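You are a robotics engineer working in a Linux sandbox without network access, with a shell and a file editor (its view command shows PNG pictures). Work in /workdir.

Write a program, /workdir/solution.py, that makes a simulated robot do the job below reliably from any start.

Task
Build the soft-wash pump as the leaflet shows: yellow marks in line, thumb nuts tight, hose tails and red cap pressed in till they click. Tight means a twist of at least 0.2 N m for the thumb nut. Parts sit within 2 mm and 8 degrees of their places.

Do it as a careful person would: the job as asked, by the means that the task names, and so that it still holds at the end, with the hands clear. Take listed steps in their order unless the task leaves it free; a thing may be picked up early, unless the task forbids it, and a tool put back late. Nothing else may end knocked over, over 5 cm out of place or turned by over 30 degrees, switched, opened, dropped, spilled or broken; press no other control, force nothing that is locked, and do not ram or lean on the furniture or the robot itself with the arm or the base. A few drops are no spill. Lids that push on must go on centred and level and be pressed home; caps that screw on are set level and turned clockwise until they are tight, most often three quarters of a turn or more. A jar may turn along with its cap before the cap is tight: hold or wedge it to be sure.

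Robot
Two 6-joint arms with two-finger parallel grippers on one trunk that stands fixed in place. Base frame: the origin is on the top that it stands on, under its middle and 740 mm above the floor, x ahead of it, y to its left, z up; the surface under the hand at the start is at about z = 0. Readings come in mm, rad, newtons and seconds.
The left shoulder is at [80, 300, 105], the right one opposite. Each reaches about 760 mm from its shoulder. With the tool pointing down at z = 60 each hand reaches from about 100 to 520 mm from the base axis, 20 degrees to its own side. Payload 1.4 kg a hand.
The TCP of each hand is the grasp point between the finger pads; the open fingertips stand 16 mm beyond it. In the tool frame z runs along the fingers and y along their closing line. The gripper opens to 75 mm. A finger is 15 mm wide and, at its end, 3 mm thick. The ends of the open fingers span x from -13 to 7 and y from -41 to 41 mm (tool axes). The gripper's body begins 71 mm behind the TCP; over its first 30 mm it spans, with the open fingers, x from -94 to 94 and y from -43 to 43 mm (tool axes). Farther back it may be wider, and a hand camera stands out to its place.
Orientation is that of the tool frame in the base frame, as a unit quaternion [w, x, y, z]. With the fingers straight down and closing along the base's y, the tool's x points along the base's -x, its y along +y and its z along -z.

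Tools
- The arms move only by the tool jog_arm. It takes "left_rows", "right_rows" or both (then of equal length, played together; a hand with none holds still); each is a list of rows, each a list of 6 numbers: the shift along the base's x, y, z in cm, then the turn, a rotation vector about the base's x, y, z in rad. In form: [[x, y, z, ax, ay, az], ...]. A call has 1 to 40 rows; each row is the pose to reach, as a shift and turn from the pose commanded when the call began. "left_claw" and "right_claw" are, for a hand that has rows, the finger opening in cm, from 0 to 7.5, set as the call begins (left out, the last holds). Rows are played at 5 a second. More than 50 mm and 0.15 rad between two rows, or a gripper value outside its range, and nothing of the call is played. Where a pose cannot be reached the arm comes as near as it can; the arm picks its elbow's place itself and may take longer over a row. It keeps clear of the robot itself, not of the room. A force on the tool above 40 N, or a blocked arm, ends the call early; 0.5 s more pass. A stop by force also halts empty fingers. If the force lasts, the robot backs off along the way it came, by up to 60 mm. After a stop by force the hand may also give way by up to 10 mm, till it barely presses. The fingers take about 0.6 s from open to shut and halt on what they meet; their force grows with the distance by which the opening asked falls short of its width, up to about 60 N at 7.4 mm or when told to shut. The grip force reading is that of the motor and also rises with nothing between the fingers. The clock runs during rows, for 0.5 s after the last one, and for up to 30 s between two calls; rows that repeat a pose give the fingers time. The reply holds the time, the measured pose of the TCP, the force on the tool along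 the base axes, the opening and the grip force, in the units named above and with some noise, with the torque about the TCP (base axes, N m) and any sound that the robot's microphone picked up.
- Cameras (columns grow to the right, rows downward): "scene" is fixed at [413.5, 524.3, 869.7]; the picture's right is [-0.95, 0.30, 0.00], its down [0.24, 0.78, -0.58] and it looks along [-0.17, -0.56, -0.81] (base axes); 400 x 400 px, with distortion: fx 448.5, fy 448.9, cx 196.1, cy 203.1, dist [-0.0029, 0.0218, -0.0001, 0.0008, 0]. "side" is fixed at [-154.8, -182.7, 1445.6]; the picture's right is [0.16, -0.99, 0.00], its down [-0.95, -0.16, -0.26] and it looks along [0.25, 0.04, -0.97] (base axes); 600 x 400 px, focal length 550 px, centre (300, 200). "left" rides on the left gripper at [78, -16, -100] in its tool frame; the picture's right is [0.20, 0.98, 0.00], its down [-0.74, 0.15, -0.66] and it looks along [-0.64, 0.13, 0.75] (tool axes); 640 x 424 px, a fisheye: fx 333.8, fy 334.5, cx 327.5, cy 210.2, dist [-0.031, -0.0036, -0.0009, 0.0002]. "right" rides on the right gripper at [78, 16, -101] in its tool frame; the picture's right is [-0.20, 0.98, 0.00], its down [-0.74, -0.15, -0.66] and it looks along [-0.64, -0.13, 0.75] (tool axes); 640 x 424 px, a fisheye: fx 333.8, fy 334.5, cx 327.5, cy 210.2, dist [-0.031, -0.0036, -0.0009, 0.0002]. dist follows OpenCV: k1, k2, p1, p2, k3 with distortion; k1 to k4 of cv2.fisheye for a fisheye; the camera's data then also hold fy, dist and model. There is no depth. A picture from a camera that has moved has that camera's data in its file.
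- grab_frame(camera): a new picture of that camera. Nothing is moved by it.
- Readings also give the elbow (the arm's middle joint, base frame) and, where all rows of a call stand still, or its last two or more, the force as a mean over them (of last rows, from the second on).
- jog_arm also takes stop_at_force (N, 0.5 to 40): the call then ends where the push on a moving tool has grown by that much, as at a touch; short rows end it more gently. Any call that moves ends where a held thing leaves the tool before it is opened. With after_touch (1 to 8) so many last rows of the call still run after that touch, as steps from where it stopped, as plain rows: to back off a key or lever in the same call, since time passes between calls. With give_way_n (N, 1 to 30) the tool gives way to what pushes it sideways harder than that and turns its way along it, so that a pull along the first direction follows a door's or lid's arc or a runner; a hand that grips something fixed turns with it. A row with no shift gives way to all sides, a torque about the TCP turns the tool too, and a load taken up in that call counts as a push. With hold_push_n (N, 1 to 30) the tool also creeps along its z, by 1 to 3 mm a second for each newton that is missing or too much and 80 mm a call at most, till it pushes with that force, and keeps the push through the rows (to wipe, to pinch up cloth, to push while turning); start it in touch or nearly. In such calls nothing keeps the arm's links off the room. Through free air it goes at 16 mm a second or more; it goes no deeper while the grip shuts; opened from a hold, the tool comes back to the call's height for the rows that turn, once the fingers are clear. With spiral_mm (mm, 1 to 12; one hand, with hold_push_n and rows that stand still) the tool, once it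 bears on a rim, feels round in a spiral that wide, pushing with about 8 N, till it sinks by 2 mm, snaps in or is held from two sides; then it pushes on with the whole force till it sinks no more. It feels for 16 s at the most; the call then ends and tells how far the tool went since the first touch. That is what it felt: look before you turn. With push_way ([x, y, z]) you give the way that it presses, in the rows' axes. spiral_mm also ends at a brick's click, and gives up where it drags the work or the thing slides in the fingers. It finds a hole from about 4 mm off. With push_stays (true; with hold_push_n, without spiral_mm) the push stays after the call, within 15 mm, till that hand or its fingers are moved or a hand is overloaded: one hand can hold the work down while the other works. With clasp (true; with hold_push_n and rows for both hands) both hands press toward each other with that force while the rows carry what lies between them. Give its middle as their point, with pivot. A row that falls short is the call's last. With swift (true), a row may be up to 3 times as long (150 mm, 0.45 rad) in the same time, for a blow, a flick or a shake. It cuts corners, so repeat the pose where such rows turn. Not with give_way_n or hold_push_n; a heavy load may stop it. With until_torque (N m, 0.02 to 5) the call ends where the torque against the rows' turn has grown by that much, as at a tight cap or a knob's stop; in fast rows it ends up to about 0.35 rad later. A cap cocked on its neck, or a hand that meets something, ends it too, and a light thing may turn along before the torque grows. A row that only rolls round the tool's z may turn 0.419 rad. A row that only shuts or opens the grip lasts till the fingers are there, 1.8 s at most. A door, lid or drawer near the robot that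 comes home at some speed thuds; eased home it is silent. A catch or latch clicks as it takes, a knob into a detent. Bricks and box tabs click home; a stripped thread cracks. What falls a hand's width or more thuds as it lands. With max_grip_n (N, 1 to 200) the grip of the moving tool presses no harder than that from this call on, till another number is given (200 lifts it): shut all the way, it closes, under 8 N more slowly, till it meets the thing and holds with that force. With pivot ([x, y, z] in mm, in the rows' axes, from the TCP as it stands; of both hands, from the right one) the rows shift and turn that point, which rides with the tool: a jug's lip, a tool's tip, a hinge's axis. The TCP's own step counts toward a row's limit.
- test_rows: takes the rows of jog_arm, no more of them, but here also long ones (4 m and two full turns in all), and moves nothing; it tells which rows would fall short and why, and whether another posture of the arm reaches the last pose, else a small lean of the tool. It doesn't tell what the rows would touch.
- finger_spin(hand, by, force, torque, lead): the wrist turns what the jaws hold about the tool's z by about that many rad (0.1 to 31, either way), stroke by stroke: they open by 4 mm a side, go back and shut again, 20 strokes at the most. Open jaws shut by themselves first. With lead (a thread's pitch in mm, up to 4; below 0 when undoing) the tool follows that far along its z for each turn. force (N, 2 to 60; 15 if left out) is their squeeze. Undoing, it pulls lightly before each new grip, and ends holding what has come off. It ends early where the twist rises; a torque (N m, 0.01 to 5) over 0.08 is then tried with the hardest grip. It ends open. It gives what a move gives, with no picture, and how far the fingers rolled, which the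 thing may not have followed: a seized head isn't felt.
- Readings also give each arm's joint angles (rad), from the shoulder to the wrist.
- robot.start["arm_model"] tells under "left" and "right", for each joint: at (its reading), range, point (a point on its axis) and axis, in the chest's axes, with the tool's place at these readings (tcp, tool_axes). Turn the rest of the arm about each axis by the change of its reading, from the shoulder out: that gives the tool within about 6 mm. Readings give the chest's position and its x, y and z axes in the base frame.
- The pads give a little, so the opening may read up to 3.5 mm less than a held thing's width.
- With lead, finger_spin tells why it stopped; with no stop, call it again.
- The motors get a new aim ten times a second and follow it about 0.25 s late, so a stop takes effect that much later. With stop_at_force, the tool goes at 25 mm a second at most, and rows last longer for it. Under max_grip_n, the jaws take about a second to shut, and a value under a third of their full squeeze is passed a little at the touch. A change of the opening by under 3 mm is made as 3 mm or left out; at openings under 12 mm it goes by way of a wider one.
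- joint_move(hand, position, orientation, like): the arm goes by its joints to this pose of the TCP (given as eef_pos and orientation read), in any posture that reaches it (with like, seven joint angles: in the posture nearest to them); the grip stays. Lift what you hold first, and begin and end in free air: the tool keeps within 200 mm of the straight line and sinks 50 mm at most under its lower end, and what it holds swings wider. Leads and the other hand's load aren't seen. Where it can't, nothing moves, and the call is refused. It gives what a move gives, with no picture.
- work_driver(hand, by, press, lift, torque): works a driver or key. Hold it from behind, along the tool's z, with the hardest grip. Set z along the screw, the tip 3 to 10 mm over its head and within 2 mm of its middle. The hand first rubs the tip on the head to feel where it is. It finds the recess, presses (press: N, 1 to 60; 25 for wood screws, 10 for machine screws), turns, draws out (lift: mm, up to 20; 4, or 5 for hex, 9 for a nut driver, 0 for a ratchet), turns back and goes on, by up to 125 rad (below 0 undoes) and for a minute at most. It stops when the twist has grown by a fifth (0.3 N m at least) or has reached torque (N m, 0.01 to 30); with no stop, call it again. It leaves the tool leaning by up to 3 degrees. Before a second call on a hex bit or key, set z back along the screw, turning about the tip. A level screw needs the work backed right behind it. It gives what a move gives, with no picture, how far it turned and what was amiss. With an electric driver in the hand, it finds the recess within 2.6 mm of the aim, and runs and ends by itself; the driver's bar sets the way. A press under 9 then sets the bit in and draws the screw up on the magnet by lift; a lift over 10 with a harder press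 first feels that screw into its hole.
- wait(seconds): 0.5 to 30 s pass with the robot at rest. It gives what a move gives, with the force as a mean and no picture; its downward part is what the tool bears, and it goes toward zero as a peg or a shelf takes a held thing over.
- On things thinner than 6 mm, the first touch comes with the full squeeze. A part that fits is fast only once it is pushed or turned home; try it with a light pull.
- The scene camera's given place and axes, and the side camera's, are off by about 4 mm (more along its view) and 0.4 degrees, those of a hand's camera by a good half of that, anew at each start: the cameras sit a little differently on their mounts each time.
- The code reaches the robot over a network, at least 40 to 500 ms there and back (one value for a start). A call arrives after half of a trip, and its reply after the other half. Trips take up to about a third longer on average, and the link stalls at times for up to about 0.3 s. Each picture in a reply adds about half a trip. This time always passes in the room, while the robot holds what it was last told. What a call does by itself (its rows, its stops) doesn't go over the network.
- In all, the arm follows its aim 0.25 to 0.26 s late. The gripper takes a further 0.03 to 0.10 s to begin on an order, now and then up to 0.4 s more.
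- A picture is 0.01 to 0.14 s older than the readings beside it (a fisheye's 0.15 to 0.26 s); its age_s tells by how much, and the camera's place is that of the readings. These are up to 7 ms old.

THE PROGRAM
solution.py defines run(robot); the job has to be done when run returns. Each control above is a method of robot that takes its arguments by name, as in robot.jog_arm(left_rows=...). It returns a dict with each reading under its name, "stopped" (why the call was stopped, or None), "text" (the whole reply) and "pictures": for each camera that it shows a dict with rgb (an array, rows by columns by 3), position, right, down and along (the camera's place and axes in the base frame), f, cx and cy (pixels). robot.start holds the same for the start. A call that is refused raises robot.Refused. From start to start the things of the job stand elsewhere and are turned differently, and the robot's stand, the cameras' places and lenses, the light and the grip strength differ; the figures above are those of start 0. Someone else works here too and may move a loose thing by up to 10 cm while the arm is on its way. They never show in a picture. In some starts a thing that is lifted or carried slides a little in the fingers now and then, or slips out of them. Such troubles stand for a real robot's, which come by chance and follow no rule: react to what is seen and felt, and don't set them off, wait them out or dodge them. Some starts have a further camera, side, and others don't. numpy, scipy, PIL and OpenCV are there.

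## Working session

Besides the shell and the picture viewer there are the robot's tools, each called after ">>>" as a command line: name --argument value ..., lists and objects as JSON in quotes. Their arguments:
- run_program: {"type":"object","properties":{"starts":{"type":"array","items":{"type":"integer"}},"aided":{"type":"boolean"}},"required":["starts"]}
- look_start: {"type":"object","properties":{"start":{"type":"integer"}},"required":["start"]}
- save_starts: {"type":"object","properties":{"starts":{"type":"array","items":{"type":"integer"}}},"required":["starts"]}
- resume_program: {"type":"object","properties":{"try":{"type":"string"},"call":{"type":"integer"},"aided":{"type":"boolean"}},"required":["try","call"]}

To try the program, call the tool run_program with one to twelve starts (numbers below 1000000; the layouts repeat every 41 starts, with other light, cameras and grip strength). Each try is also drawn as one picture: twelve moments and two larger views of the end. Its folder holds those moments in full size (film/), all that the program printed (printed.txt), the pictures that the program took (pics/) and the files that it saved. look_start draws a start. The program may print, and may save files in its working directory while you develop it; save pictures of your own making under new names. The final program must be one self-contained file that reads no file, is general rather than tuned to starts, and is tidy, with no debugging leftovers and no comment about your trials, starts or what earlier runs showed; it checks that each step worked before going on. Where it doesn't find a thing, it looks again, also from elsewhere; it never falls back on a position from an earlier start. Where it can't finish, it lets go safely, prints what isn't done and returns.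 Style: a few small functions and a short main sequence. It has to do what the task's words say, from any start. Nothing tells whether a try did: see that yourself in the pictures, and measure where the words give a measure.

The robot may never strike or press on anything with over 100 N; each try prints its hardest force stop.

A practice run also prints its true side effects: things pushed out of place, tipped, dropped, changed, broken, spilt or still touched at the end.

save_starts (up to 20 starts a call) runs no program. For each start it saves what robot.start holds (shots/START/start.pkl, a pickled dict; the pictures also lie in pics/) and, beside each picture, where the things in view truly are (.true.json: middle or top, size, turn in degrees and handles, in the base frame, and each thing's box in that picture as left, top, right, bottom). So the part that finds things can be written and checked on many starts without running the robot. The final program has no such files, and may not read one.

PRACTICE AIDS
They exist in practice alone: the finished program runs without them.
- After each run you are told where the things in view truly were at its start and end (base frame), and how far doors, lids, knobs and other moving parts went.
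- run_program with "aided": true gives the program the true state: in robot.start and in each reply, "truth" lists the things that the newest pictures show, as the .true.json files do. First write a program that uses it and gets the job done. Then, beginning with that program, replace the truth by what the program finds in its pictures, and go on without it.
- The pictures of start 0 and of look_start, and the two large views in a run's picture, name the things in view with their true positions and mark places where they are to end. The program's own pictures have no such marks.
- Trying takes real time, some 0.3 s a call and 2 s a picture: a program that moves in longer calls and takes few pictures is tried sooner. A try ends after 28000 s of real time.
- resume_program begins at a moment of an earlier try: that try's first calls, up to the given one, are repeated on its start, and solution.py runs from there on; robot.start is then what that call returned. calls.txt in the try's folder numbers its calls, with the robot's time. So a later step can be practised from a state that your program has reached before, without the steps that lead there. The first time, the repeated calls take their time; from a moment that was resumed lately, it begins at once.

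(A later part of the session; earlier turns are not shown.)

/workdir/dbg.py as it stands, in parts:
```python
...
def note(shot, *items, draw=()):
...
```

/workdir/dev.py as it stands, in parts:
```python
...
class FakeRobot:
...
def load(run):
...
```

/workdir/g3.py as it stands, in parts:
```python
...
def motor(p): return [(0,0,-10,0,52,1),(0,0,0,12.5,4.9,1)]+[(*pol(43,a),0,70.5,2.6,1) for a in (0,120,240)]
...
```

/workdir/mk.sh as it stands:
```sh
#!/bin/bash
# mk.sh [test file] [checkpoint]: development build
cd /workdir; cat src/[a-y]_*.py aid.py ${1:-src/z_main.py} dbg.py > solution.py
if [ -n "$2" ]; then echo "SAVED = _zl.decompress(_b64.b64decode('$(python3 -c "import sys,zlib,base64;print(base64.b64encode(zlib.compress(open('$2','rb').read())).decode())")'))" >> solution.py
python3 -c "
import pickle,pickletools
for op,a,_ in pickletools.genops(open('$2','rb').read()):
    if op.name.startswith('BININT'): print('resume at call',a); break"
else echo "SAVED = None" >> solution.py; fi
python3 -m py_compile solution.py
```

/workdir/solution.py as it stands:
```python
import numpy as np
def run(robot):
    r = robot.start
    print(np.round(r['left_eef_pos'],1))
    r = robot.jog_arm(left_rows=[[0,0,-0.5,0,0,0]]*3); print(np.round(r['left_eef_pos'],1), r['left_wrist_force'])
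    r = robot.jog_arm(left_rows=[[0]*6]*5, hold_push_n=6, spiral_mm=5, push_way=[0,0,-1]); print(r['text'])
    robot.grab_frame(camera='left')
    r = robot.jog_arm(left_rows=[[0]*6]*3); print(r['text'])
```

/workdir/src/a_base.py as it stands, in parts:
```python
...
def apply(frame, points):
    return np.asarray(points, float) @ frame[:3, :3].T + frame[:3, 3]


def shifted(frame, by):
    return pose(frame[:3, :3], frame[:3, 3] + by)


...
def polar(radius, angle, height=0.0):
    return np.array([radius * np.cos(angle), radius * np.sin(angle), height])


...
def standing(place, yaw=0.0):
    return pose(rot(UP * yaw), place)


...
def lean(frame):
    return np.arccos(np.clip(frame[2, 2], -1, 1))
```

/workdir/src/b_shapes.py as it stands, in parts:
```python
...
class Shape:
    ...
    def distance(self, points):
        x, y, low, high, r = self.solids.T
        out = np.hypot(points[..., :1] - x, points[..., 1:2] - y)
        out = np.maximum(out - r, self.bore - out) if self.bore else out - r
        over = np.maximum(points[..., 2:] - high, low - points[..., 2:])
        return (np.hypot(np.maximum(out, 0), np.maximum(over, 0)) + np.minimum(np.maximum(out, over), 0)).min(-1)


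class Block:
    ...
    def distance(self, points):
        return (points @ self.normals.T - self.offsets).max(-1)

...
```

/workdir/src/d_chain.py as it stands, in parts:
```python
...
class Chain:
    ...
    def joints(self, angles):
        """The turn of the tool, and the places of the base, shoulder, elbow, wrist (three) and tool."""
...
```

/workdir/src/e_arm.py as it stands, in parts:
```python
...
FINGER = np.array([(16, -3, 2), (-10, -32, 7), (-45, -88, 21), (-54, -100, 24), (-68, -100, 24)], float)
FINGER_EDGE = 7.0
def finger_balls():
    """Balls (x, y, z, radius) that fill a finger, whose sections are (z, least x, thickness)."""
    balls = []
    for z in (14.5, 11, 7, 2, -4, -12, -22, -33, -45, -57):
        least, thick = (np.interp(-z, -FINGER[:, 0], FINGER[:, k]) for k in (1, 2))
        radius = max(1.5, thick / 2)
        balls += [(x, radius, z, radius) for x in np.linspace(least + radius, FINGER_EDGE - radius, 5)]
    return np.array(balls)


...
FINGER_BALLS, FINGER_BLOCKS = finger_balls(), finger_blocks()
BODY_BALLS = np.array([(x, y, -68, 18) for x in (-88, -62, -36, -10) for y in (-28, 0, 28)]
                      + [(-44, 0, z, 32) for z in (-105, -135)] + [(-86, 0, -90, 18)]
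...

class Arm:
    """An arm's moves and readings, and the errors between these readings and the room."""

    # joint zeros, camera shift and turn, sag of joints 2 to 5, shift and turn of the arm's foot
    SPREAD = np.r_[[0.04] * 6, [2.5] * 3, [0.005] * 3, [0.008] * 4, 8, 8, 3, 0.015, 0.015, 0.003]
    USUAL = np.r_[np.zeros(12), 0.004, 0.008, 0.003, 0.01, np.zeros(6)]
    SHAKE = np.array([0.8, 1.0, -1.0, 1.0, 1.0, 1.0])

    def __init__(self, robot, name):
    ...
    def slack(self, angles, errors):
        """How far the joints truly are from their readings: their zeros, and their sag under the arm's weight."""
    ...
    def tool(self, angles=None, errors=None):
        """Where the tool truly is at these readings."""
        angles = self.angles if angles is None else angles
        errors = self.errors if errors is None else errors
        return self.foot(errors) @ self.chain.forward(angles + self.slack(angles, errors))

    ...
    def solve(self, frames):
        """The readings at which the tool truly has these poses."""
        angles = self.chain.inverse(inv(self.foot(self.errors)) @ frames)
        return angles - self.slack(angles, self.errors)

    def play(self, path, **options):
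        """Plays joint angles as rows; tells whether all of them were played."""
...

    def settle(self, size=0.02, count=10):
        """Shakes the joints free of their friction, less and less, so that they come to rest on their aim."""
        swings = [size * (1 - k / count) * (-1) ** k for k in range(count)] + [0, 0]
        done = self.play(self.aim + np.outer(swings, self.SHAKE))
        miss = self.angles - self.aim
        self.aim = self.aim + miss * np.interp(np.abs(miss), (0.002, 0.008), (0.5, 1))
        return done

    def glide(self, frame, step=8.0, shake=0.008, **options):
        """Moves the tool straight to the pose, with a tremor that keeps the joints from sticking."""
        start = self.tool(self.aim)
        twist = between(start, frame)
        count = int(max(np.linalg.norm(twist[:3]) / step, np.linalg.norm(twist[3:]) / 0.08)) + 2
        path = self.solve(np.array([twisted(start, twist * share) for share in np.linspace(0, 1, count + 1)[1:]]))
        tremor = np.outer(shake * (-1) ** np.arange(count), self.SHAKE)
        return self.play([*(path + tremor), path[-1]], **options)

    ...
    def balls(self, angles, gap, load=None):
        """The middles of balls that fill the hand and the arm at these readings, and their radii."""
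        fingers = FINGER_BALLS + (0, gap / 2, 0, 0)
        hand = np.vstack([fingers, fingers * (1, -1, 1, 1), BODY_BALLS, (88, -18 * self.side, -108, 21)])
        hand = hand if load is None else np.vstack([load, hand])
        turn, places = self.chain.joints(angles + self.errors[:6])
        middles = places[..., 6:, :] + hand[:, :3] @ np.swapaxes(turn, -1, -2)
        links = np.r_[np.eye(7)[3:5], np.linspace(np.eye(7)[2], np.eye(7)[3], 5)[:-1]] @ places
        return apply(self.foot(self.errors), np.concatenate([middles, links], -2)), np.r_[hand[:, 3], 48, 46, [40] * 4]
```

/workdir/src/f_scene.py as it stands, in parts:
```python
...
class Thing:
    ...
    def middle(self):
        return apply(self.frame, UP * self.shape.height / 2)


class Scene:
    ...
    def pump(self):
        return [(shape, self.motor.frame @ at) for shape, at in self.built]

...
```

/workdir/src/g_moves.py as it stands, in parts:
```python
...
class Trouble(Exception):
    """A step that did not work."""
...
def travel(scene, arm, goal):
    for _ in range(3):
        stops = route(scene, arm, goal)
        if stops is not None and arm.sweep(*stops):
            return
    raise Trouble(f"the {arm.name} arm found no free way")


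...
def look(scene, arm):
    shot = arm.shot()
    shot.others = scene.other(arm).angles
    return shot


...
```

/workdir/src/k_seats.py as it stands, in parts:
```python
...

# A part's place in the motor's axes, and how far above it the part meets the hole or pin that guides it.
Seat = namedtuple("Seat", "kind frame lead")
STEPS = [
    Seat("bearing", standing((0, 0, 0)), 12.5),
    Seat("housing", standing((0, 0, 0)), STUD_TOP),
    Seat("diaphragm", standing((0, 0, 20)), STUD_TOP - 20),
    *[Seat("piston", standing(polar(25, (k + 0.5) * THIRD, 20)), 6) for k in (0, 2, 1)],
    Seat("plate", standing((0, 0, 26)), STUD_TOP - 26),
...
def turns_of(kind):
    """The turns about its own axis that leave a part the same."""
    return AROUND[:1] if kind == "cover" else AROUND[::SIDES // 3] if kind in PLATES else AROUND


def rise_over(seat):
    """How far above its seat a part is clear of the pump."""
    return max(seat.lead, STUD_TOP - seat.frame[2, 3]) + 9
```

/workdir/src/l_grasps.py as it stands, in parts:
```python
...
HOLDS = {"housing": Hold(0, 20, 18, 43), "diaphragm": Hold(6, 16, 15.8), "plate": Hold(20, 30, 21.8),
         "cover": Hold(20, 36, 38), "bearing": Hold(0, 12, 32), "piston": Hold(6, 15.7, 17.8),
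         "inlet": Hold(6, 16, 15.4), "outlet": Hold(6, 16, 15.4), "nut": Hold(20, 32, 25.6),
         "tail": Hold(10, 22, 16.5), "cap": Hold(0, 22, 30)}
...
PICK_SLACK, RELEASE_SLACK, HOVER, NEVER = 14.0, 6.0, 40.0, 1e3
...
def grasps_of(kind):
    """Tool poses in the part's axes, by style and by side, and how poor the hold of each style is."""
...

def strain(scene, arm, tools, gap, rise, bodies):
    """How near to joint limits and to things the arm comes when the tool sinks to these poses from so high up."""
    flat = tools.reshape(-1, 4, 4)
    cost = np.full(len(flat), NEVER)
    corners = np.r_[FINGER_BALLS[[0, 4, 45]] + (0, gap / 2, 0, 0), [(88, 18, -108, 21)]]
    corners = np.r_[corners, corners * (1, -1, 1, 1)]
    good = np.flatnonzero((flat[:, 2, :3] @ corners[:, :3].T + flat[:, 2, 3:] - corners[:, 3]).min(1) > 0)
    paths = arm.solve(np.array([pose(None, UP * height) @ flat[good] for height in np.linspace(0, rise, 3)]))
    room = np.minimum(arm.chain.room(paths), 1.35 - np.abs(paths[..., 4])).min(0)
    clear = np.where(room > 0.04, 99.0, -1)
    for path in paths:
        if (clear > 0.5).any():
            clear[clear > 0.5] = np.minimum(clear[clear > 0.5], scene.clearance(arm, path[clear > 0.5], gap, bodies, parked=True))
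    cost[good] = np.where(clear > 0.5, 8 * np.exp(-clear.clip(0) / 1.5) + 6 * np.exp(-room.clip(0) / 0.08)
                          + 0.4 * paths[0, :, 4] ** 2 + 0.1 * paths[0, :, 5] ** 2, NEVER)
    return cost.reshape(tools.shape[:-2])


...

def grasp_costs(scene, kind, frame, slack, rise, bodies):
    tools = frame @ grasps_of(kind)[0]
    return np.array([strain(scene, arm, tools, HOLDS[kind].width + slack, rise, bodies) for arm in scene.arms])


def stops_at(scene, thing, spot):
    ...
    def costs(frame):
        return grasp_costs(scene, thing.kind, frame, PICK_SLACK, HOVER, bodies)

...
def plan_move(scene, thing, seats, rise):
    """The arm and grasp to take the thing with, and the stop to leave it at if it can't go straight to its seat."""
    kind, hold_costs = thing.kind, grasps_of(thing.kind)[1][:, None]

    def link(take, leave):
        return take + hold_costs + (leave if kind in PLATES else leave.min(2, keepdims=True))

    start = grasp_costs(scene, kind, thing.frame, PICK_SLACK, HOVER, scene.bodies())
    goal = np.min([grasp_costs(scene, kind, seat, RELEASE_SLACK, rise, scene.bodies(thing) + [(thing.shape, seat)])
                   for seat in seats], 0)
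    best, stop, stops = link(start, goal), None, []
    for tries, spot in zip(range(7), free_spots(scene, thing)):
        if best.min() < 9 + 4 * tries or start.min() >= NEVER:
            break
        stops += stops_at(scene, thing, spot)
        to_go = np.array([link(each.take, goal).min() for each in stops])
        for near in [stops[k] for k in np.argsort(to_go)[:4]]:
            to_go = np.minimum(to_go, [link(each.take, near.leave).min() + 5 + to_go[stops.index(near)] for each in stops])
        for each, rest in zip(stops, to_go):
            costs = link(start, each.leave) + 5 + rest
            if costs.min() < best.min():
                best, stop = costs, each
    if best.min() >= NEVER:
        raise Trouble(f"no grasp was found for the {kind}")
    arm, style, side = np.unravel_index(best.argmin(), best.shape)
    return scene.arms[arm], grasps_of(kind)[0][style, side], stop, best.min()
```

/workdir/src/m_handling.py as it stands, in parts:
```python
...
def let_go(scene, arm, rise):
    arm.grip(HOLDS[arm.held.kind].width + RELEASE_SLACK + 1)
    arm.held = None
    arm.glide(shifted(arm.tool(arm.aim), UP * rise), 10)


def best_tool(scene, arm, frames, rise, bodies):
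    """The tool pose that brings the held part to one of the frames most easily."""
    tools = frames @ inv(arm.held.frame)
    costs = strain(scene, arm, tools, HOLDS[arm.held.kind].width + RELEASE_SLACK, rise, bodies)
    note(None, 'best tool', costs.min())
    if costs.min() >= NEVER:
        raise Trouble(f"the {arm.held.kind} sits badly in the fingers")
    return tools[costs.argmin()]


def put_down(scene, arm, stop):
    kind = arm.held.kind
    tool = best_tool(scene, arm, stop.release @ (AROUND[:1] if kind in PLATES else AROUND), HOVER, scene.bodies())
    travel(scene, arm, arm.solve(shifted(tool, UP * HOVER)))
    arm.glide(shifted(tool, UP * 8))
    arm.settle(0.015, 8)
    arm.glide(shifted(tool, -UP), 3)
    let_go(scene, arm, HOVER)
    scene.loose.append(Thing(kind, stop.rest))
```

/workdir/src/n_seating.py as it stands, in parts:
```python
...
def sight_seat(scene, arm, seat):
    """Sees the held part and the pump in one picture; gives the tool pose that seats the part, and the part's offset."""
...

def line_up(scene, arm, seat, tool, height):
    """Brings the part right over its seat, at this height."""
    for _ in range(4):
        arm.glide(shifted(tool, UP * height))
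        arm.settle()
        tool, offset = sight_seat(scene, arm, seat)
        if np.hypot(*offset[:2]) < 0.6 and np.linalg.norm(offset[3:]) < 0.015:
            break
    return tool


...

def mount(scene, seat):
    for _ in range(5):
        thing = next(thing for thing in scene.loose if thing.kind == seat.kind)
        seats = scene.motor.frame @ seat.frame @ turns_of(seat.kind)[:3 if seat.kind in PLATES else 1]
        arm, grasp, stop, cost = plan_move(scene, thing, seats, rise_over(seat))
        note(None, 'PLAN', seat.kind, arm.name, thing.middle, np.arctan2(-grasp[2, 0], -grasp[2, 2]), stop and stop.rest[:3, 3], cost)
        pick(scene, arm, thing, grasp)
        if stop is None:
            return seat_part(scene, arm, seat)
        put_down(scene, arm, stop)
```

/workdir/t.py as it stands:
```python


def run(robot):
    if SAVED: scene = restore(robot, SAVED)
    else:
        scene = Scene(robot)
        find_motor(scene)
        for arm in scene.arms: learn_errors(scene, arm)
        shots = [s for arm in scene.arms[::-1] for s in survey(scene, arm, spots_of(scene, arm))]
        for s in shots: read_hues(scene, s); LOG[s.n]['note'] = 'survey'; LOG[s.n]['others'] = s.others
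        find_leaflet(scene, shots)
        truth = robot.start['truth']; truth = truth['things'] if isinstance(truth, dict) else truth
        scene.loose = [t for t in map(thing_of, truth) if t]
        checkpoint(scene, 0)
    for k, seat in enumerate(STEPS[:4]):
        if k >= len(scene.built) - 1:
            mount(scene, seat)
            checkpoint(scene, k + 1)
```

```bash
cd /workdir; cat > q7.py <<'E'
from dev import *
np.set_printoptions(precision=1)
for run,ns in (('013_start4',(40,41,46,51,54)),('013_start1',(40,49,50,61,69,76,77))):
    st,LOG,M=pickle.load(open(f'runs/{run}/log.pkl','rb'))
    for n in ns:
        e=LOG[n]; a=Arm(FakeRobot(st),e['h']); a.errors=e['errors']; T=a.tool(e['angles']); P=e['fits'][1][1]
        p=apply(inv(T)@P,[polar(43,k*THIRD,70.5) for k in range(3)]); 
        print(run,n,e['gap'],*[np.r_[q[0],np.sign(q[1])*(abs(q[1])-e['gap']/2) if abs(q[1])>e['gap']/2 else q[1]*0,q[2]] for q in p], 'held',(inv(T)@e['fits'][0][1])[:3,3])
E
python3 q7.py; cat > q8.py <<'E'
from dev import *
import shutil
d='runs/016_start4'; print(sorted(glob.glob(d+'/*')+glob.glob(d+'/*/*'))[:40])
E
python3 q8.py
```

```text
013_start4 40 30.9 [-53.9  -0.   -5.1] [-13.4  28.4 -29.3] [  9.9 -10.4 -41.5] held [ 6.2  1.7 19.6]
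013_start4 41 30.9 [-53.2  -0.  -11.1] [-13.5  31.  -36.9] [  9.9  -7.8 -48.7] held [ 6.2  1.7 19.6]
013_start4 46 30.9 [-53.2  -0.  -10.2] [-14.2  29.2 -36. ] [  9.6  -9.3 -48.5] held [ 6.5  1.6 19.3]
013_start4 51 30.9 [-53.2  -0.   -9.8] [-15.1  29.7 -35.4] [  9.5  -8.4 -48.7] held [ 6.7  1.4 19. ]
013_start4 54 30.9 [-53.3  -0.  -10. ] [-15.5  29.9 -35.2] [  9.6  -8.  -48.7] held [ 6.7  1.4 19. ]
013_start1 40 30.3 [-52.3   0.  -27. ] [ 10.   22.4 -43.5] [ 10.  -21.8 -43.6] held [ 3.9  0.  17.9]
013_start1 49 30.3 [-52.4  -0.  -30.1] [  9.5  21.3 -48.7] [  9.4 -22.8 -47.7] held [ 4.6  0.2 17.5]
013_start1 50 30.3 [-52.6   0.  -30.8] [  9.6  21.2 -49.8] [  8.7 -23.  -48.7] held [ 4.5  0.2 18. ]
013_start1 61 17.9 [-60.5 -37.8 -20.5] [ -5.8  -0.  -43.9] [  2.4 -67.  -47.6] held [  5.6 -42.5  26.5]
013_start1 69 14.5 [-52.5   0.   -9. ] [  7.5  31.1 -32.9] [  6.9 -28.9 -33.9] held [ 7.4  0.4 23. ]
013_start1 76 16.3 [-33.8 -18.4 -19.6] [ 20.5  14.1 -34.2] [ 34.2 -42.7 -37.9] held [ 4.7  1.3 22.9]
013_start1 77 16.3 [-33.5 -18.  -20.1] [ 21.2  14.2 -34.8] [ 34.4 -42.8 -38.4] held [ 4.5  1.1 23.2]
['runs/016_start4/calls.txt', 'runs/016_start4/film', 'runs/016_start4/film.png', 'runs/016_start4/film/00_251s.png', 'runs/016_start4/film/01_251s.png', 'runs/016_start4/film/02_264s.png', 'runs/016_start4/film/03_264s.png', 'runs/016_start4/film/04_279s.png', 'runs/016_start4/film/05_279s.png', 'runs/016_start4/film/06_295s.png', 'runs/016_start4/film/07_295s.png', 'runs/016_start4/film/08_326s.png', 'runs/016_start4/film/09_326s.png', 'runs/016_start4/film/10_327s.png', 'runs/016_start4/film/11_327s.png', 'runs/016_start4/pics', 'runs/016_start4/pics/165_left.json', 'runs/016_start4/pics/165_left.png', 'runs/016_start4/pics/169_left.json', 'runs/016_start4/pics/169_left.png',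 'runs/016_start4/printed.txt', 'runs/016_start4/solution.py']
```

View /workdir/runs/016_start4/film.png

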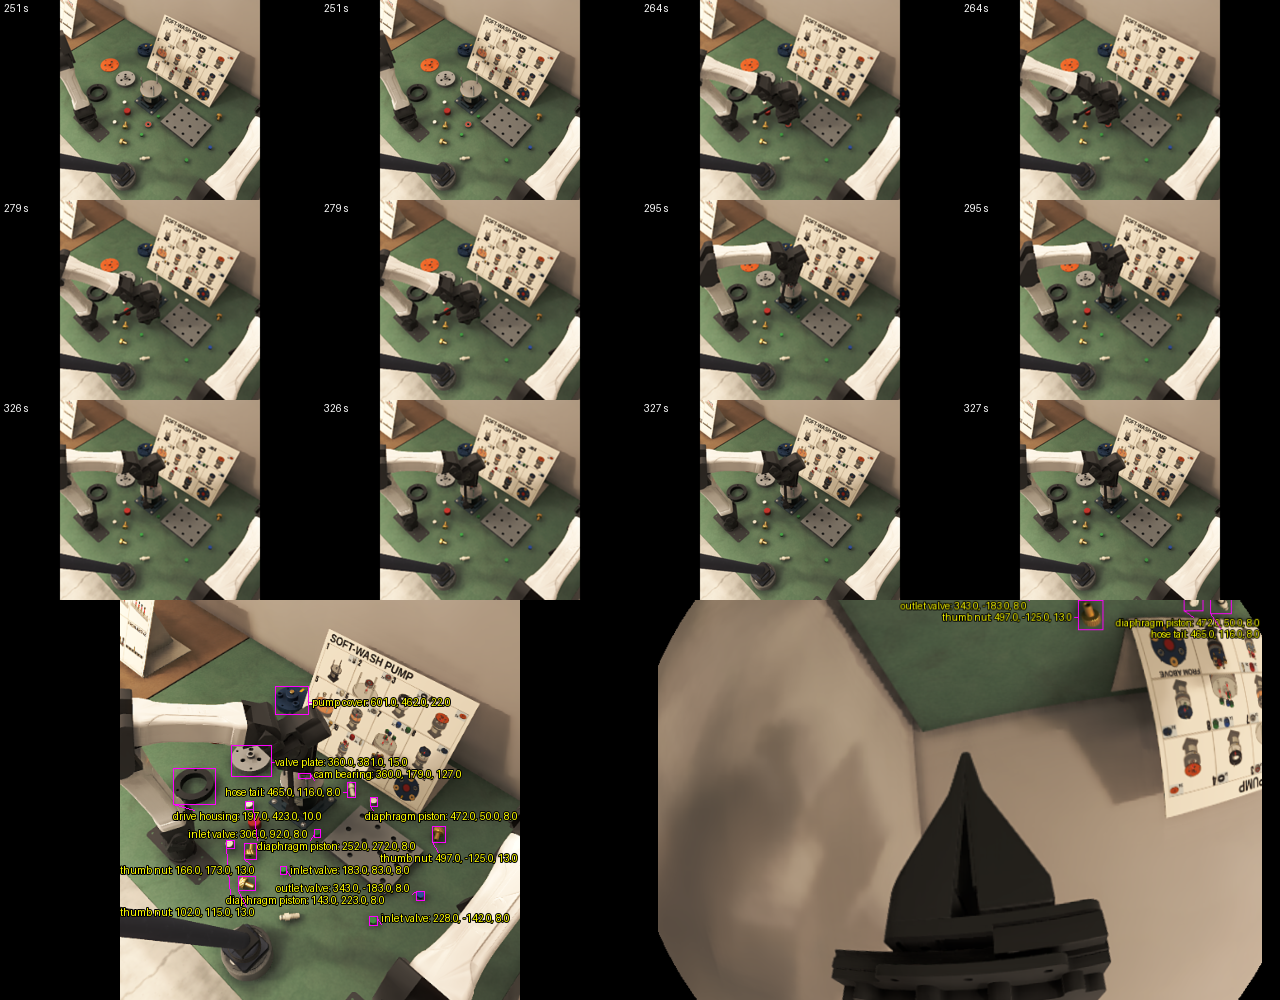

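```bash
cd /workdir; cat > ed.py <<'E'
def sub(f,a,b):
    f='/workdir/src/'+f if '/' not in f and f[1]=='_' else f
    s=open(f).read(); assert a in s,(f,a); open(f,'w').write(s.replace(a,b,1))
def cut(f,a,b,new):
    """replaces from the start of a up to (not including) b; b=None: to the end"""
    f='/workdir/src/'+f if '/' not in f and f[1]=='_' else f
    s=open(f).read(); i=s.index(a); j=len(s) if b is None else s.index(b,i+1); open(f,'w').write(s[:i]+new+s[j:])
E
python3 - <<'E'
from ed import *
sub('e_arm.py','self.chain.joints(angles + self.errors[:6])','self.chain.joints(angles + self.slack(angles, self.errors))')
sub('e_arm.py','''        balls += [(x, radius, z, radius) for x in np.linspace(least + radius, FINGER_EDGE - radius, 5)]
''','''        balls += [(x, radius, z, radius) for x in np.linspace(least + radius, FINGER_EDGE - radius, 3 if z > 5 else 5)]
    for z in np.arange(-14, -68, -6.5):
        least, thick = (np.interp(-z, -FINGER[:, 0], FINGER[:, k]) for k in (1, 2))
        balls += [(FINGER_EDGE - 2, 2, z, 2), (FINGER_EDGE - 2, thick - 2, z, 2), (least + 2, 2, z, 2)]
''')
sub('l_grasps.py','FINGER_BALLS[[0, 4, 45]]','FINGER_BALLS[[0, 2, -1]]')
cut('n_seating.py','def line_up','def mount','''def peck(scene, arm, seat, tool, tries):
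    """Dabs the part onto its guide, each time a little elsewhere, till it sinks in."""
    rim, drift = shifted(tool, UP * seat.lead), np.zeros(3)
    for k in range(tries):
        aside = polar(0.35 * np.sqrt(k), 2.4 * k)
        heights = (2, 3, 3, 3, 2.5, 2, 1, 0, -1.5, -3, -4.5, -6, -6, -6)
        path = arm.solve(np.array([shifted(rim, aside - drift + UP * height) for height in heights]))
        arm.play([*(path + arm.tremor(np.r_[0, 0.018, 0.015, 0.012, [0.009] * 10])), path[-1]])
        miss = arm.tool()[:3, 3] - rim[:3, 3]
        note(None, 'peck', k, miss, arm.force)
        if miss[2] < -2.2:
            return
        drift += (miss - aside) * (1, 1, 0) / (k + 2)


def seat_part(scene, arm, seat):
    frames = scene.motor.frame @ seat.frame @ turns_of(seat.kind)
    bodies = scene.bodies() + [(arm.held.shape, frames[0])]
    rise = rise_over(seat)
    tool = best_tool(scene, arm, frames, rise, bodies)
    travel(scene, arm, arm.solve(shifted(tool, UP * rise)))
    arm.settle()
    tool, offset = sight_seat(scene, arm, seat)
    for _ in range(5):
        arm.glide(shifted(tool, UP * (seat.lead + 5)))
        arm.settle()
        tool, offset = sight_seat(scene, arm, seat)
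        peck(scene, arm, seat, tool, 8)
        tool, offset = sight_seat(scene, arm, seat)
        if offset[2] < seat.lead - 2:
            break
    else:
        raise Trouble(f"the {seat.kind} did not go in")
    arm.glide(shifted(tool, -UP * 5), 3)
    tool, offset = sight_seat(scene, arm, seat)
    if seat.kind == "nut":
        return
    let_go(scene, arm, rise + 5)
    scene.built.append((SHAPES[seat.kind], seat.frame))
    note(look(scene, arm), 'done', seat.kind, draw=[(scene.built, scene.motor.frame, [])])


''')
sub('e_arm.py','''    def settle(self''','''    def tremor(self, sizes):
        """Small swings of all joints, to and fro from row to row."""
        return np.outer(np.asarray(sizes) * (-1) ** np.arange(len(sizes)), self.SHAKE)

    def settle(self''')
sub('e_arm.py','''        swings = [size * (1 - k / count) * (-1) ** k for k in range(count)] + [0, 0]
        done = self.play(self.aim + np.outer(swings, self.SHAKE))
''','''        done = self.play(self.aim + self.tremor(np.r_[np.linspace(size, 0, count + 1), 0]))
''')
sub('e_arm.py','''        tremor = np.outer(shake * (-1) ** np.arange(count), self.SHAKE)
        return self.play([*(path + tremor), path[-1]], **options)''','''        return self.play([*(path + self.tremor([shake] * count)), path[-1]], **options)''')
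sub('t.py','STEPS[:4]','STEPS[:13]')
E
./mk.sh t.py
```

```text
(no output)
```

>>> run_program --starts '[1,4,13]' --aided true

```text
start 1: the program ran to its end; ended at 273 s after 105 calls; force stops 0; side effects: none; picture: runs/017_start1/film.png
truly, at the start (base frame, mm): cam bearing middle [179.0, -392.0, 6.0], turned 105.0 degrees; drive housing middle [186.0, -170.0, 10.0], turned 59.0 degrees; diaphragm plate middle [162.0, 4.0, 8.0], turned 24.0 degrees; diaphragm piston middle [445.0, -261.0, 8.0], turned -123.0 degrees; inlet valve middle [247.0, -514.0, 8.0], turned 147.0 degrees; diaphragm piston middle [484.0, -247.0, 8.0], turned -161.0 degrees; inlet valve middle [348.0, -555.0, 8.0], turned 116.0 degrees; diaphragm piston middle [481.0, -471.0, 8.0], turned 136.0 degrees; inlet valve middle [483.0, -303.0, 8.0], turned -160.0 degrees; valve plate middle [378.0, -47.0, 15.0], turned -85.0 degrees; outlet valve middle [197.0, -301.0, 8.0], turned -145.0 degrees; pump cover middle [513.0, 192.0, 22.0], turned -58.0 degrees; thumb nut middle [541.0, -476.0, 13.0], turned -109.0 degrees; thumb nut middle [105.0, -449.0, 13.0], turned 34.0 degrees; thumb nut middle [491.0, -562.0, 13.0], turned -87.0 degrees; hose tail middle [549.0, -566.0, 8.0], turned 41.0 degrees
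truly, at the end (base frame, mm): cam bearing middle [179.0, -392.0, 6.0], turned 105.0 degrees; drive housing middle [186.0, -170.0, 10.0], turned 59.0 degrees; diaphragm plate middle [162.0, 4.0, 8.0], turned 24.0 degrees; diaphragm piston middle [445.0, -261.0, 8.0], turned -123.0 degrees; inlet valve middle [247.0, -514.0, 8.0], turned 147.0 degrees; diaphragm piston middle [484.0, -247.0, 8.0], turned -161.0 degrees; inlet valve middle [348.0, -555.0, 8.0], turned 116.0 degrees; diaphragm piston middle [481.0, -471.0, 8.0], turned 136.0 degrees; inlet valve middle [483.0, -303.0, 8.0], turned -160.0 degrees; valve plate middle [378.0, -47.0, 15.0], turned -85.0 degrees; outlet valve middle [197.0, -301.0, 8.0], turned -145.0 degrees; pump cover middle [513.0, 192.0, 22.0], turned -58.0 degrees; thumb nut middle [541.0, -476.0, 13.0], turned -109.0 degrees; thumb nut middle [105.0, -449.0, 13.0], turned 34.0 degrees; thumb nut middle [491.0, -562.0, 13.0], turned -87.0 degrees; hose tail middle [549.0, -566.0, 8.0], turned 41.0 degrees
Traceback (most recent call last):
  File "solution.py", line 1561, in run
    _run(_Proxy(robot))
    ~~~~^^^^^^^^^^^^^^^
  File "solution.py", line 1494, in run
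    mount(scene, seat)
    ~~~~~^^^^^^^^^^^^^
  File "solution.py", line 1462, in mount
    arm, grasp, stop, cost = plan_move(scene, thing, seats, rise_over(seat))
                             ~~~~~~~~~^^^^^^^^^^^^^^^^^^^^^^^^^^^^^^^^^^^^^^
  File "solution.py", line 1301, in plan_move
    raise Trouble(f"no grasp was found for the {kind}")
<run_path>.Trouble: no grasp was found for the bearing

start 4: the program ran to its end; ended at 242 s after 104 calls; force stops 0; side effects: none; picture: runs/017_start4/film.png
truly, at the start (base frame, mm): cam bearing middle [243.0, 98.0, 6.0], turned -16.0 degrees; drive housing middle [197.0, 423.0, 10.0], turned 74.0 degrees; diaphragm plate middle [375.0, 534.0, 8.0], turned 111.0 degrees; diaphragm piston middle [472.0, 50.0, 8.0], turned -144.0 degrees; inlet valve middle [306.0, 92.0, 8.0], turned 155.0 degrees; diaphragm piston middle [143.0, 223.0, 8.0], turned 22.0 degrees; inlet valve middle [228.0, -142.0, 8.0], turned 132.0 degrees; diaphragm piston middle [252.0, 272.0, 8.0], turned 180.0 degrees; inlet valve middle [183.0, 83.0, 8.0], turned 35.0 degrees; valve plate middle [360.0, 381.0, 15.0], turned -103.0 degrees; outlet valve middle [343.0, -183.0, 8.0], turned -44.0 degrees; pump cover middle [601.0, 462.0, 22.0], turned 92.0 degrees; thumb nut middle [497.0, -125.0, 13.0], turned -162.0 degrees; thumb nut middle [166.0, 173.0, 13.0], turned 41.0 degrees; thumb nut middle [102.0, 115.0, 13.0], turned -70.0 degrees; hose tail middle [465.0, 116.0, 8.0], turned -128.0 degrees
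truly, at the end (base frame, mm): cam bearing middle [243.0, 98.0, 6.0], turned -16.0 degrees; drive housing middle [197.0, 423.0, 10.0], turned 74.0 degrees; diaphragm plate middle [375.0, 534.0, 8.0], turned 111.0 degrees; diaphragm piston middle [472.0, 50.0, 8.0], turned -144.0 degrees; inlet valve middle [306.0, 92.0, 8.0], turned 155.0 degrees; diaphragm piston middle [143.0, 223.0, 8.0], turned 22.0 degrees; inlet valve middle [228.0, -142.0, 8.0], turned 132.0 degrees; diaphragm piston middle [252.0, 272.0, 8.0], turned 180.0 degrees; inlet valve middle [183.0, 83.0, 8.0], turned 35.0 degrees; valve plate middle [360.0, 381.0, 15.0], turned -103.0 degrees; outlet valve middle [343.0, -183.0, 8.0], turned -44.0 degrees; pump cover middle [601.0, 462.0, 22.0], turned 92.0 degrees; thumb nut middle [497.0, -125.0, 13.0], turned -162.0 degrees; thumb nut middle [166.0, 173.0, 13.0], turned 41.0 degrees; thumb nut middle [102.0, 115.0, 13.0], turned -70.0 degrees; hose tail middle [465.0, 116.0, 8.0], turned -128.0 degrees
Traceback (most recent call last):
  File "solution.py", line 1561, in run
    _run(_Proxy(robot))
    ~~~~^^^^^^^^^^^^^^^
  File "solution.py", line 1494, in run
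    mount(scene, seat)
    ~~~~~^^^^^^^^^^^^^
  File "solution.py", line 1462, in mount
    arm, grasp, stop, cost = plan_move(scene, thing, seats, rise_over(seat))
                             ~~~~~~~~~^^^^^^^^^^^^^^^^^^^^^^^^^^^^^^^^^^^^^^
  File "solution.py", line 1301, in plan_move
    raise Trouble(f"no grasp was found for the {kind}")
<run_path>.Trouble: no grasp was found for the bearing

start 13: the program ran to its end; ended at 302 s after 107 calls; force stops 0; side effects: none; picture: runs/017_start13/film.png
truly, at the start (base frame, mm): cam bearing middle [243.0, -21.0, 6.0], turned -88.0 degrees; drive housing middle [129.0, 80.0, 10.0], turned 82.0 degrees; diaphragm plate middle [288.0, 305.0, 8.0], turned 83.0 degrees; diaphragm piston middle [132.0, -147.0, 8.0], turned -6.0 degrees; inlet valve middle [232.0, -68.0, 8.0], turned -40.0 degrees; diaphragm piston middle [126.0, -28.0, 8.0], turned 46.0 degrees; inlet valve middle [182.0, -104.0, 8.0], turned -100.0 degrees; diaphragm piston middle [488.0, -348.0, 8.0], turned 75.0 degrees; inlet valve middle [468.0, -24.0, 8.0], turned 143.0 degrees; valve plate middle [448.0, 200.0, 15.0], turned 100.0 degrees; outlet valve middle [515.0, -256.0, 8.0], turned -49.0 degrees; pump cover middle [453.0, 345.0, 22.0], turned -6.0 degrees; thumb nut middle [447.0, -427.0, 13.0], turned 50.0 degrees; thumb nut middle [492.0, -144.0, 13.0], turned 156.0 degrees; thumb nut middle [287.0, 66.0, 13.0], turned -21.0 degrees; hose tail middle [241.0, -256.0, 8.0], turned -144.0 degrees
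truly, at the end (base frame, mm): cam bearing middle [243.0, -21.0, 6.0], turned -88.0 degrees; drive housing middle [129.0, 80.0, 10.0], turned 82.0 degrees; diaphragm plate middle [288.0, 305.0, 8.0], turned 83.0 degrees; diaphragm piston middle [132.0, -147.0, 8.0], turned -6.0 degrees; inlet valve middle [232.0, -68.0, 8.0], turned -40.0 degrees; diaphragm piston middle [126.0, -28.0, 8.0], turned 46.0 degrees; inlet valve middle [182.0, -104.0, 8.0], turned -100.0 degrees; diaphragm piston middle [488.0, -348.0, 8.0], turned 75.0 degrees; inlet valve middle [468.0, -24.0, 8.0], turned 143.0 degrees; valve plate middle [448.0, 200.0, 15.0], turned 100.0 degrees; outlet valve middle [515.0, -256.0, 8.0], turned -49.0 degrees; pump cover middle [453.0, 345.0, 22.0], turned -6.0 degrees; thumb nut middle [447.0, -427.0, 13.0], turned 50.0 degrees; thumb nut middle [492.0, -144.0, 13.0], turned 156.0 degrees; thumb nut middle [287.0, 66.0, 13.0], turned -21.0 degrees; hose tail middle [241.0, -256.0, 8.0], turned -144.0 degrees
Traceback (most recent call last):
  File "solution.py", line 1561, in run
    _run(_Proxy(robot))
    ~~~~^^^^^^^^^^^^^^^
  File "solution.py", line 1494, in run
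    mount(scene, seat)
    ~~~~~^^^^^^^^^^^^^
  File "solution.py", line 1462, in mount
    arm, grasp, stop, cost = plan_move(scene, thing, seats, rise_over(seat))
                             ~~~~~~~~~^^^^^^^^^^^^^^^^^^^^^^^^^^^^^^^^^^^^^^
  File "solution.py", line 1301, in plan_move
    raise Trouble(f"no grasp was found for the {kind}")
<run_path>.Trouble: no grasp was found for the bearing
```

```bash
cd /workdir; cat >> dev.py <<'E'

import io,time
def checkpoint_of(path):
    st=pickle.load(open(path.rsplit('/',1)[0]+'/log.pkl','rb'))[0]; robot=FakeRobot(st)
    class U(pickle.Unpickler):
        def persistent_load(s,i): return robot if i=='robot' else st if i=='reply' else None if i=='none' else globals()[i[6:]] if i[0]=='c' else SHAPES[i[6:]]
    return U(open(path,'rb')).load()[1]
def note(*a,**k): pass
DEG=np.array([1,1,1,57.3,57.3,57.3])
E
cat > q9.py <<'E'
from dev import *
sc=checkpoint_of('runs/017_start4/cp_0.pkl'); print([a.home for a in sc.arms])
seat=STEPS[0]; G,c=grasps_of('bearing'); F=sc.motor.frame@seat.frame
pit=np.arctan2(-G[:,0,2,0],-G[:,0,2,2])
for gap in (31,38):
  fb=FINGER_BALLS+(0,gap/2,0,0); B=np.vstack([fb,fb*(1,-1,1,1),BODY_BALLS])
  for p in np.unique(pit.round(3)):
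    if -0.1<p<0.9:
        T=G[np.abs(pit-p)<.01][:,:7]; P=np.einsum('abij,kj->abki',T[...,:3,:3],B[:,:3])+T[...,None,:3,3]
        d=(SHAPES['motor'].distance(P)-B[:,3]).min(-1); print(gap,p,d.max(0).round(1))
for a in sc.arms:
    v=strain(sc,a,F@G,38,rise_over(seat),sc.bodies()); print((v<NEVER).sum())
E
python3 q9.py
```

```text
[array([ 0.8, -0.1,  1.3,  1.4,  0. ,  0. ]), array([ 0. , -0.1,  1.3,  1.4,  0. ,  0. ])]
31 -0.0 [ 1.   1.8 -1.5 -7.2 -6.6 -5.5 -1.5]
31 0.125 [ 5.   2.  -1.6 -7.6 -9.6 -2.5 -1. ]
31 0.25 [-0.8  0.9 -1.4 -8.1 -6.  -4.1  0.6]
31 0.375 [-2.5 -2.2 -1.5 -3.5 -4.4 -1.3  1.3]
31 0.5 [-2.9 -7.9 -7.5 -1.8 -0.1  1.3  1.5]
31 0.625 [  0.4  -6.  -12.7  -7.9  -2.5  -5.3  -6.7]
31 0.75 [ -1.8  -3.9 -10.4  -8.1  -4.9  -9.9 -12.3]
31 0.875 [ 0.3 -6.1 -8.7 -7.4 -1.8 -6.6 -9.4]
38 -0.0 [ 1.   1.8  1.7 -4.3 -9.1 -8.4 -4.8]
38 0.125 [ 5.   0.6 -0.  -4.5 -9.5 -4.9 -4.2]
38 0.25 [ 0.1 -1.5 -0.2 -5.  -7.7 -5.7 -2. ]
38 0.375 [-4.8 -3.2  1.4 -2.  -5.8 -4.7 -1. ]
38 0.5 [-5.6 -9.1 -6.8 -1.7 -0.3 -1.2 -0.4]
38 0.625 [ -2.4  -9.4 -10.7  -6.4  -2.5  -5.3  -6.7]
38 0.75 [ -5.3  -6.1 -10.2  -7.9  -4.9  -9.9 -12.3]
38 0.875 [-2.5 -9.4 -9.1 -4.4 -1.5 -6.6 -9.4]
41
40
```

```bash
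cd /workdir; python3 - <<'E'
from ed import *
cut('e_arm.py','BODY_BALLS = ','class Arm','''BODY_BALLS = np.array([(x, y, -76, 12) for x in np.linspace(-88, -3, 6) for y in (-34, -12, 12, 34)]
                      + [(-44, 0, z, 32) for z in (-105, -135)] + [(-86, 0, -90, 18)]
                      + [(x, 0, -112, 16) for x in (5, 30, 55)], float)


''')
E
sed -i 's/d=(SHAPES\[.motor.\].distance(P)/d=(SHAPES["motor"].distance(P+UP*5)/; s/F=sc.motor.frame@seat.frame/F=shifted(sc.motor.frame,UP*5)/; s/print((v<NEVER).sum())/print((v<NEVER).sum(),{float(p):v[np.abs(pit-p)<.01].min().round(1).item() for p in np.unique(pit[v.min(1)<NEVER].round(3))})/' q9.py; python3 q9.py
```

```text
[array([ 0.8, -0.1,  1.3,  1.4,  0. ,  0. ]), array([ 0. , -0.1,  1.3,  1.4,  0. ,  0. ])]
31 -0.0 [10.4  5.5 -1.5 -7.2 -6.4 -4.5 -1.4]
31 0.125 [ 7.5  2.9 -1.6 -5.3 -4.7 -1.4 -0.4]
31 0.25 [ 0.7  1.3 -1.4 -8.1 -5.7  0.2  2.9]
31 0.375 [-1.2  0.1  0.  -2.9 -3.1 -0.5  4.8]
31 0.5 [-1.8 -4.5 -3.4  0.2  1.5  3.2  4.7]
31 0.625 [ 0.5 -6.  -8.9 -6.1 -1.6  5.6  7.7]
31 0.75 [ -1.6  -3.6 -10.1  -7.6  -1.7   5.1   7.5]
31 0.875 [ 0.3 -6.  -7.2 -7.4 -1.5  5.6  8.6]
38 -0.0 [10.4  8.   1.9 -4.3 -9.1 -6.9 -4.7]
38 0.125 [ 7.3  1.   0.6 -3.2 -5.4 -4.9 -3.3]
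38 0.25 [ 0.4 -1.5 -0.2 -5.  -7.7 -1.8 -0.5]
38 0.375 [-3.3 -2.2  2.1 -2.  -5.5 -3.4  1.8]
38 0.5 [-5.3 -6.1 -3.  -0.2 -0.3 -0.1  1.9]
38 0.625 [-2.3 -9.4 -8.8 -4.   1.8  3.8  4.3]
38 0.75 [ -5.   -5.7 -10.   -4.4   1.8   5.1   7.5]
38 0.875 [-2.5 -9.4 -8.1 -4.4  1.7  7.8  8.6]
504 {-0.75: 2.1, -0.625: 2.5, -0.5: 3.4, -0.375: 5.3, 0.375: 2.3, 0.5: 2.6, 0.625: 0.7, 0.75: 0.2, 0.875: 0.2, 1.0: 0.2, 1.125: 0.3, 1.25: 0.3, 1.375: 0.5, 1.5: 1.3}
290 {0.75: 2.0, 0.875: 0.0, 1.0: 0.0, 1.125: 0.0, 1.25: 0.0, 1.375: 0.0, 1.5: 5.0}
```

```bash
cd /workdir; python3 - <<'E'
from ed import *
sub('l_grasps.py','def strain(scene, arm, tools, gap, rise, bodies):','def strain(scene, arm, tools, gaps, rise, bodies):')
sub('l_grasps.py','''    """How near to joint limits and to things the arm comes when the tool sinks to these poses from so high up."""''','''    """How near the arm comes to its limits and to things when it sinks to these poses, with the two finger gaps."""''')
sub('l_grasps.py','(0, gap / 2, 0, 0)','(0, gaps[0] / 2, 0, 0)')
sub('l_grasps.py','for height in np.linspace(0, rise, 3)','for height in (0, 3, rise / 2, rise)')
sub('l_grasps.py','    for path in paths:\n','    for path, gap in zip(paths, gaps * 2):\n')
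sub('l_grasps.py','''def grasp_costs(scene, kind, frame, slack, rise, bodies):
    tools = frame @ grasps_of(kind)[0]
    return np.array([strain(scene, arm, tools, HOLDS[kind].width + slack, rise, bodies) for arm in scene.arms])''','''def grasp_costs(scene, kind, frame, slacks, rise, bodies):
    tools, gaps = frame @ grasps_of(kind)[0], [HOLDS[kind].width + slack for slack in slacks]
    return np.array([strain(scene, arm, tools, gaps, rise, bodies) for arm in scene.arms])''')
sub('l_grasps.py','frame, PICK_SLACK, HOVER, bodies)','frame, [PICK_SLACK] * 2, HOVER, bodies)')
sub('l_grasps.py','thing.frame, PICK_SLACK, HOVER','thing.frame, [PICK_SLACK] * 2, HOVER')
sub('l_grasps.py','''seat, RELEASE_SLACK, rise, scene.bodies(thing) + [(thing.shape, seat)])
                   for seat in seats], 0)''','''seat, (RELEASE_SLACK, 0), rise, scene.bodies(thing)) for seat in seats], 0)''')
sub('m_handling.py','''    costs = strain(scene, arm, tools, HOLDS[arm.held.kind].width + RELEASE_SLACK, rise, bodies)''','''    costs = strain(scene, arm, tools, [HOLDS[arm.held.kind].width + RELEASE_SLACK, arm.gap], rise, scene.bodies())''')
sub('m_handling.py','def best_tool(scene, arm, frames, rise, bodies):','def best_tool(scene, arm, frames, rise):')
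sub('m_handling.py','HOVER, scene.bodies())','HOVER)')
sub('k_seats.py','''# A part's place in the motor's axes, and how far above it the part meets the hole or pin that guides it.
Seat = namedtuple("Seat", "kind frame lead")''','''# A part's place in the motor's axes, how far above it the part meets the hole or pin that guides it,
# and from how far above it the part may slide home by itself.
Seat = namedtuple("Seat", "kind frame lead slide", defaults=(1.0,))''')
sub('k_seats.py','12.5),','12.5, 5),')
sub('k_seats.py','standing((0, 0, 0)), STUD_TOP),','standing((0, 0, 0)), STUD_TOP, 5),')
cut('k_seats.py','def rise_over',None,'''def release_frames(scene, seat):
    return scene.motor.frame @ shifted(seat.frame, UP * seat.slide) @ turns_of(seat.kind)


def rise_over(seat):
    """How far above where it is let go a part is clear of the pump."""
    return max(seat.lead, STUD_TOP - seat.frame[2, 3]) - seat.slide + 9
''')
cut('n_seating.py','    frames = scene.motor.frame @ seat.frame @ turns_of','    travel(','''    rise = rise_over(seat)
    tool = best_tool(scene, arm, release_frames(scene, seat), rise)
''')
sub('n_seating.py','scene.motor.frame @ seat.frame @ turns_of(seat.kind)[:3 if seat.kind in PLATES else 1]','release_frames(scene, seat)[:3 if seat.kind in PLATES else 1]')
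E
cat > q3.py <<'E'
from dev import *
for run in sys.argv[1:]:
    sc=checkpoint_of(f'runs/{run}/cp_0.pkl'); print(sc.motor.frame[:3,3])
    for seat in STEPS:
        th=[t for t in sc.loose if t.kind==seat.kind]
        if th:
            th=th[0]; t=time.time()
            try:
                a,g,stop,c=plan_move(sc,th,release_frames(sc,seat)[:3 if seat.kind in PLATES else 1],rise_over(seat))
                print(th.kind,th.middle.round(),round(lean(th.frame),1),a.name,'pitch %.2f'%np.arctan2(-g[2,0],-g[2,2]),stop and (stop.rest[:3,3].round(),round(lean(stop.rest),1)),'cost %.1f'%c,round(time.time()-t,1))
            except Trouble as e: print(e, round(time.time()-t,1))
            sc.loose.remove(th)
        sc.built.append((SHAPES[seat.kind],seat.frame))
E
python3 q3.py 017_start13; ./mk.sh t.py
```

```text
[350.41  -9.25 102.  ]
bearing [243. -21.   6.] 0.0 right pitch 0.75 None cost 2.7 2.2
housing [129.  80.  10.] 0.0 left pitch 0.60 None cost 1.5 10.4
diaphragm [288. 305.   8.] 0.0 left pitch 0.40 None cost 3.6 4.6
piston [ 132. -147.    8.] 0.0 right pitch 0.50 None cost 3.1 4.0
piston [126. -28.   8.] 0.0 left pitch 0.50 None cost 3.0 3.4
piston [ 488. -348.    8.] 0.0 right pitch 0.50 None cost 2.9 2.7
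plate [448. 200.  15.] 0.0 left pitch 0.50 None cost 3.7 5.2
inlet [232. -68.   8.] 0.0 right pitch 0.50 None cost 2.8 4.0
inlet [ 182. -104.    8.] 0.0 left pitch 0.50 None cost 2.9 4.2
inlet [468. -24.   8.] 0.0 right pitch 0.50 None cost 2.9 2.4
outlet [ 515. -256.    8.] 0.0 right pitch 0.50 None cost 2.7 3.1
cover [453. 345.  22.] 0.0 left pitch 0.50 None cost 1.5 2.9
nut [ 447. -427.   13.] 1.6 right pitch 1.00 None cost 1.8 4.1
nut [ 492. -144.   13.] 1.6 right pitch 1.88 None cost 8.8 4.5
nut [287.  66.  13.] 1.6 right pitch 1.00 None cost 1.8 4.6
tail [ 241. -256.    9.] 1.7 right pitch -1.62 (array([228.,  21.,  11.]), np.float64(1.7)) cost 11.1 4.2
```

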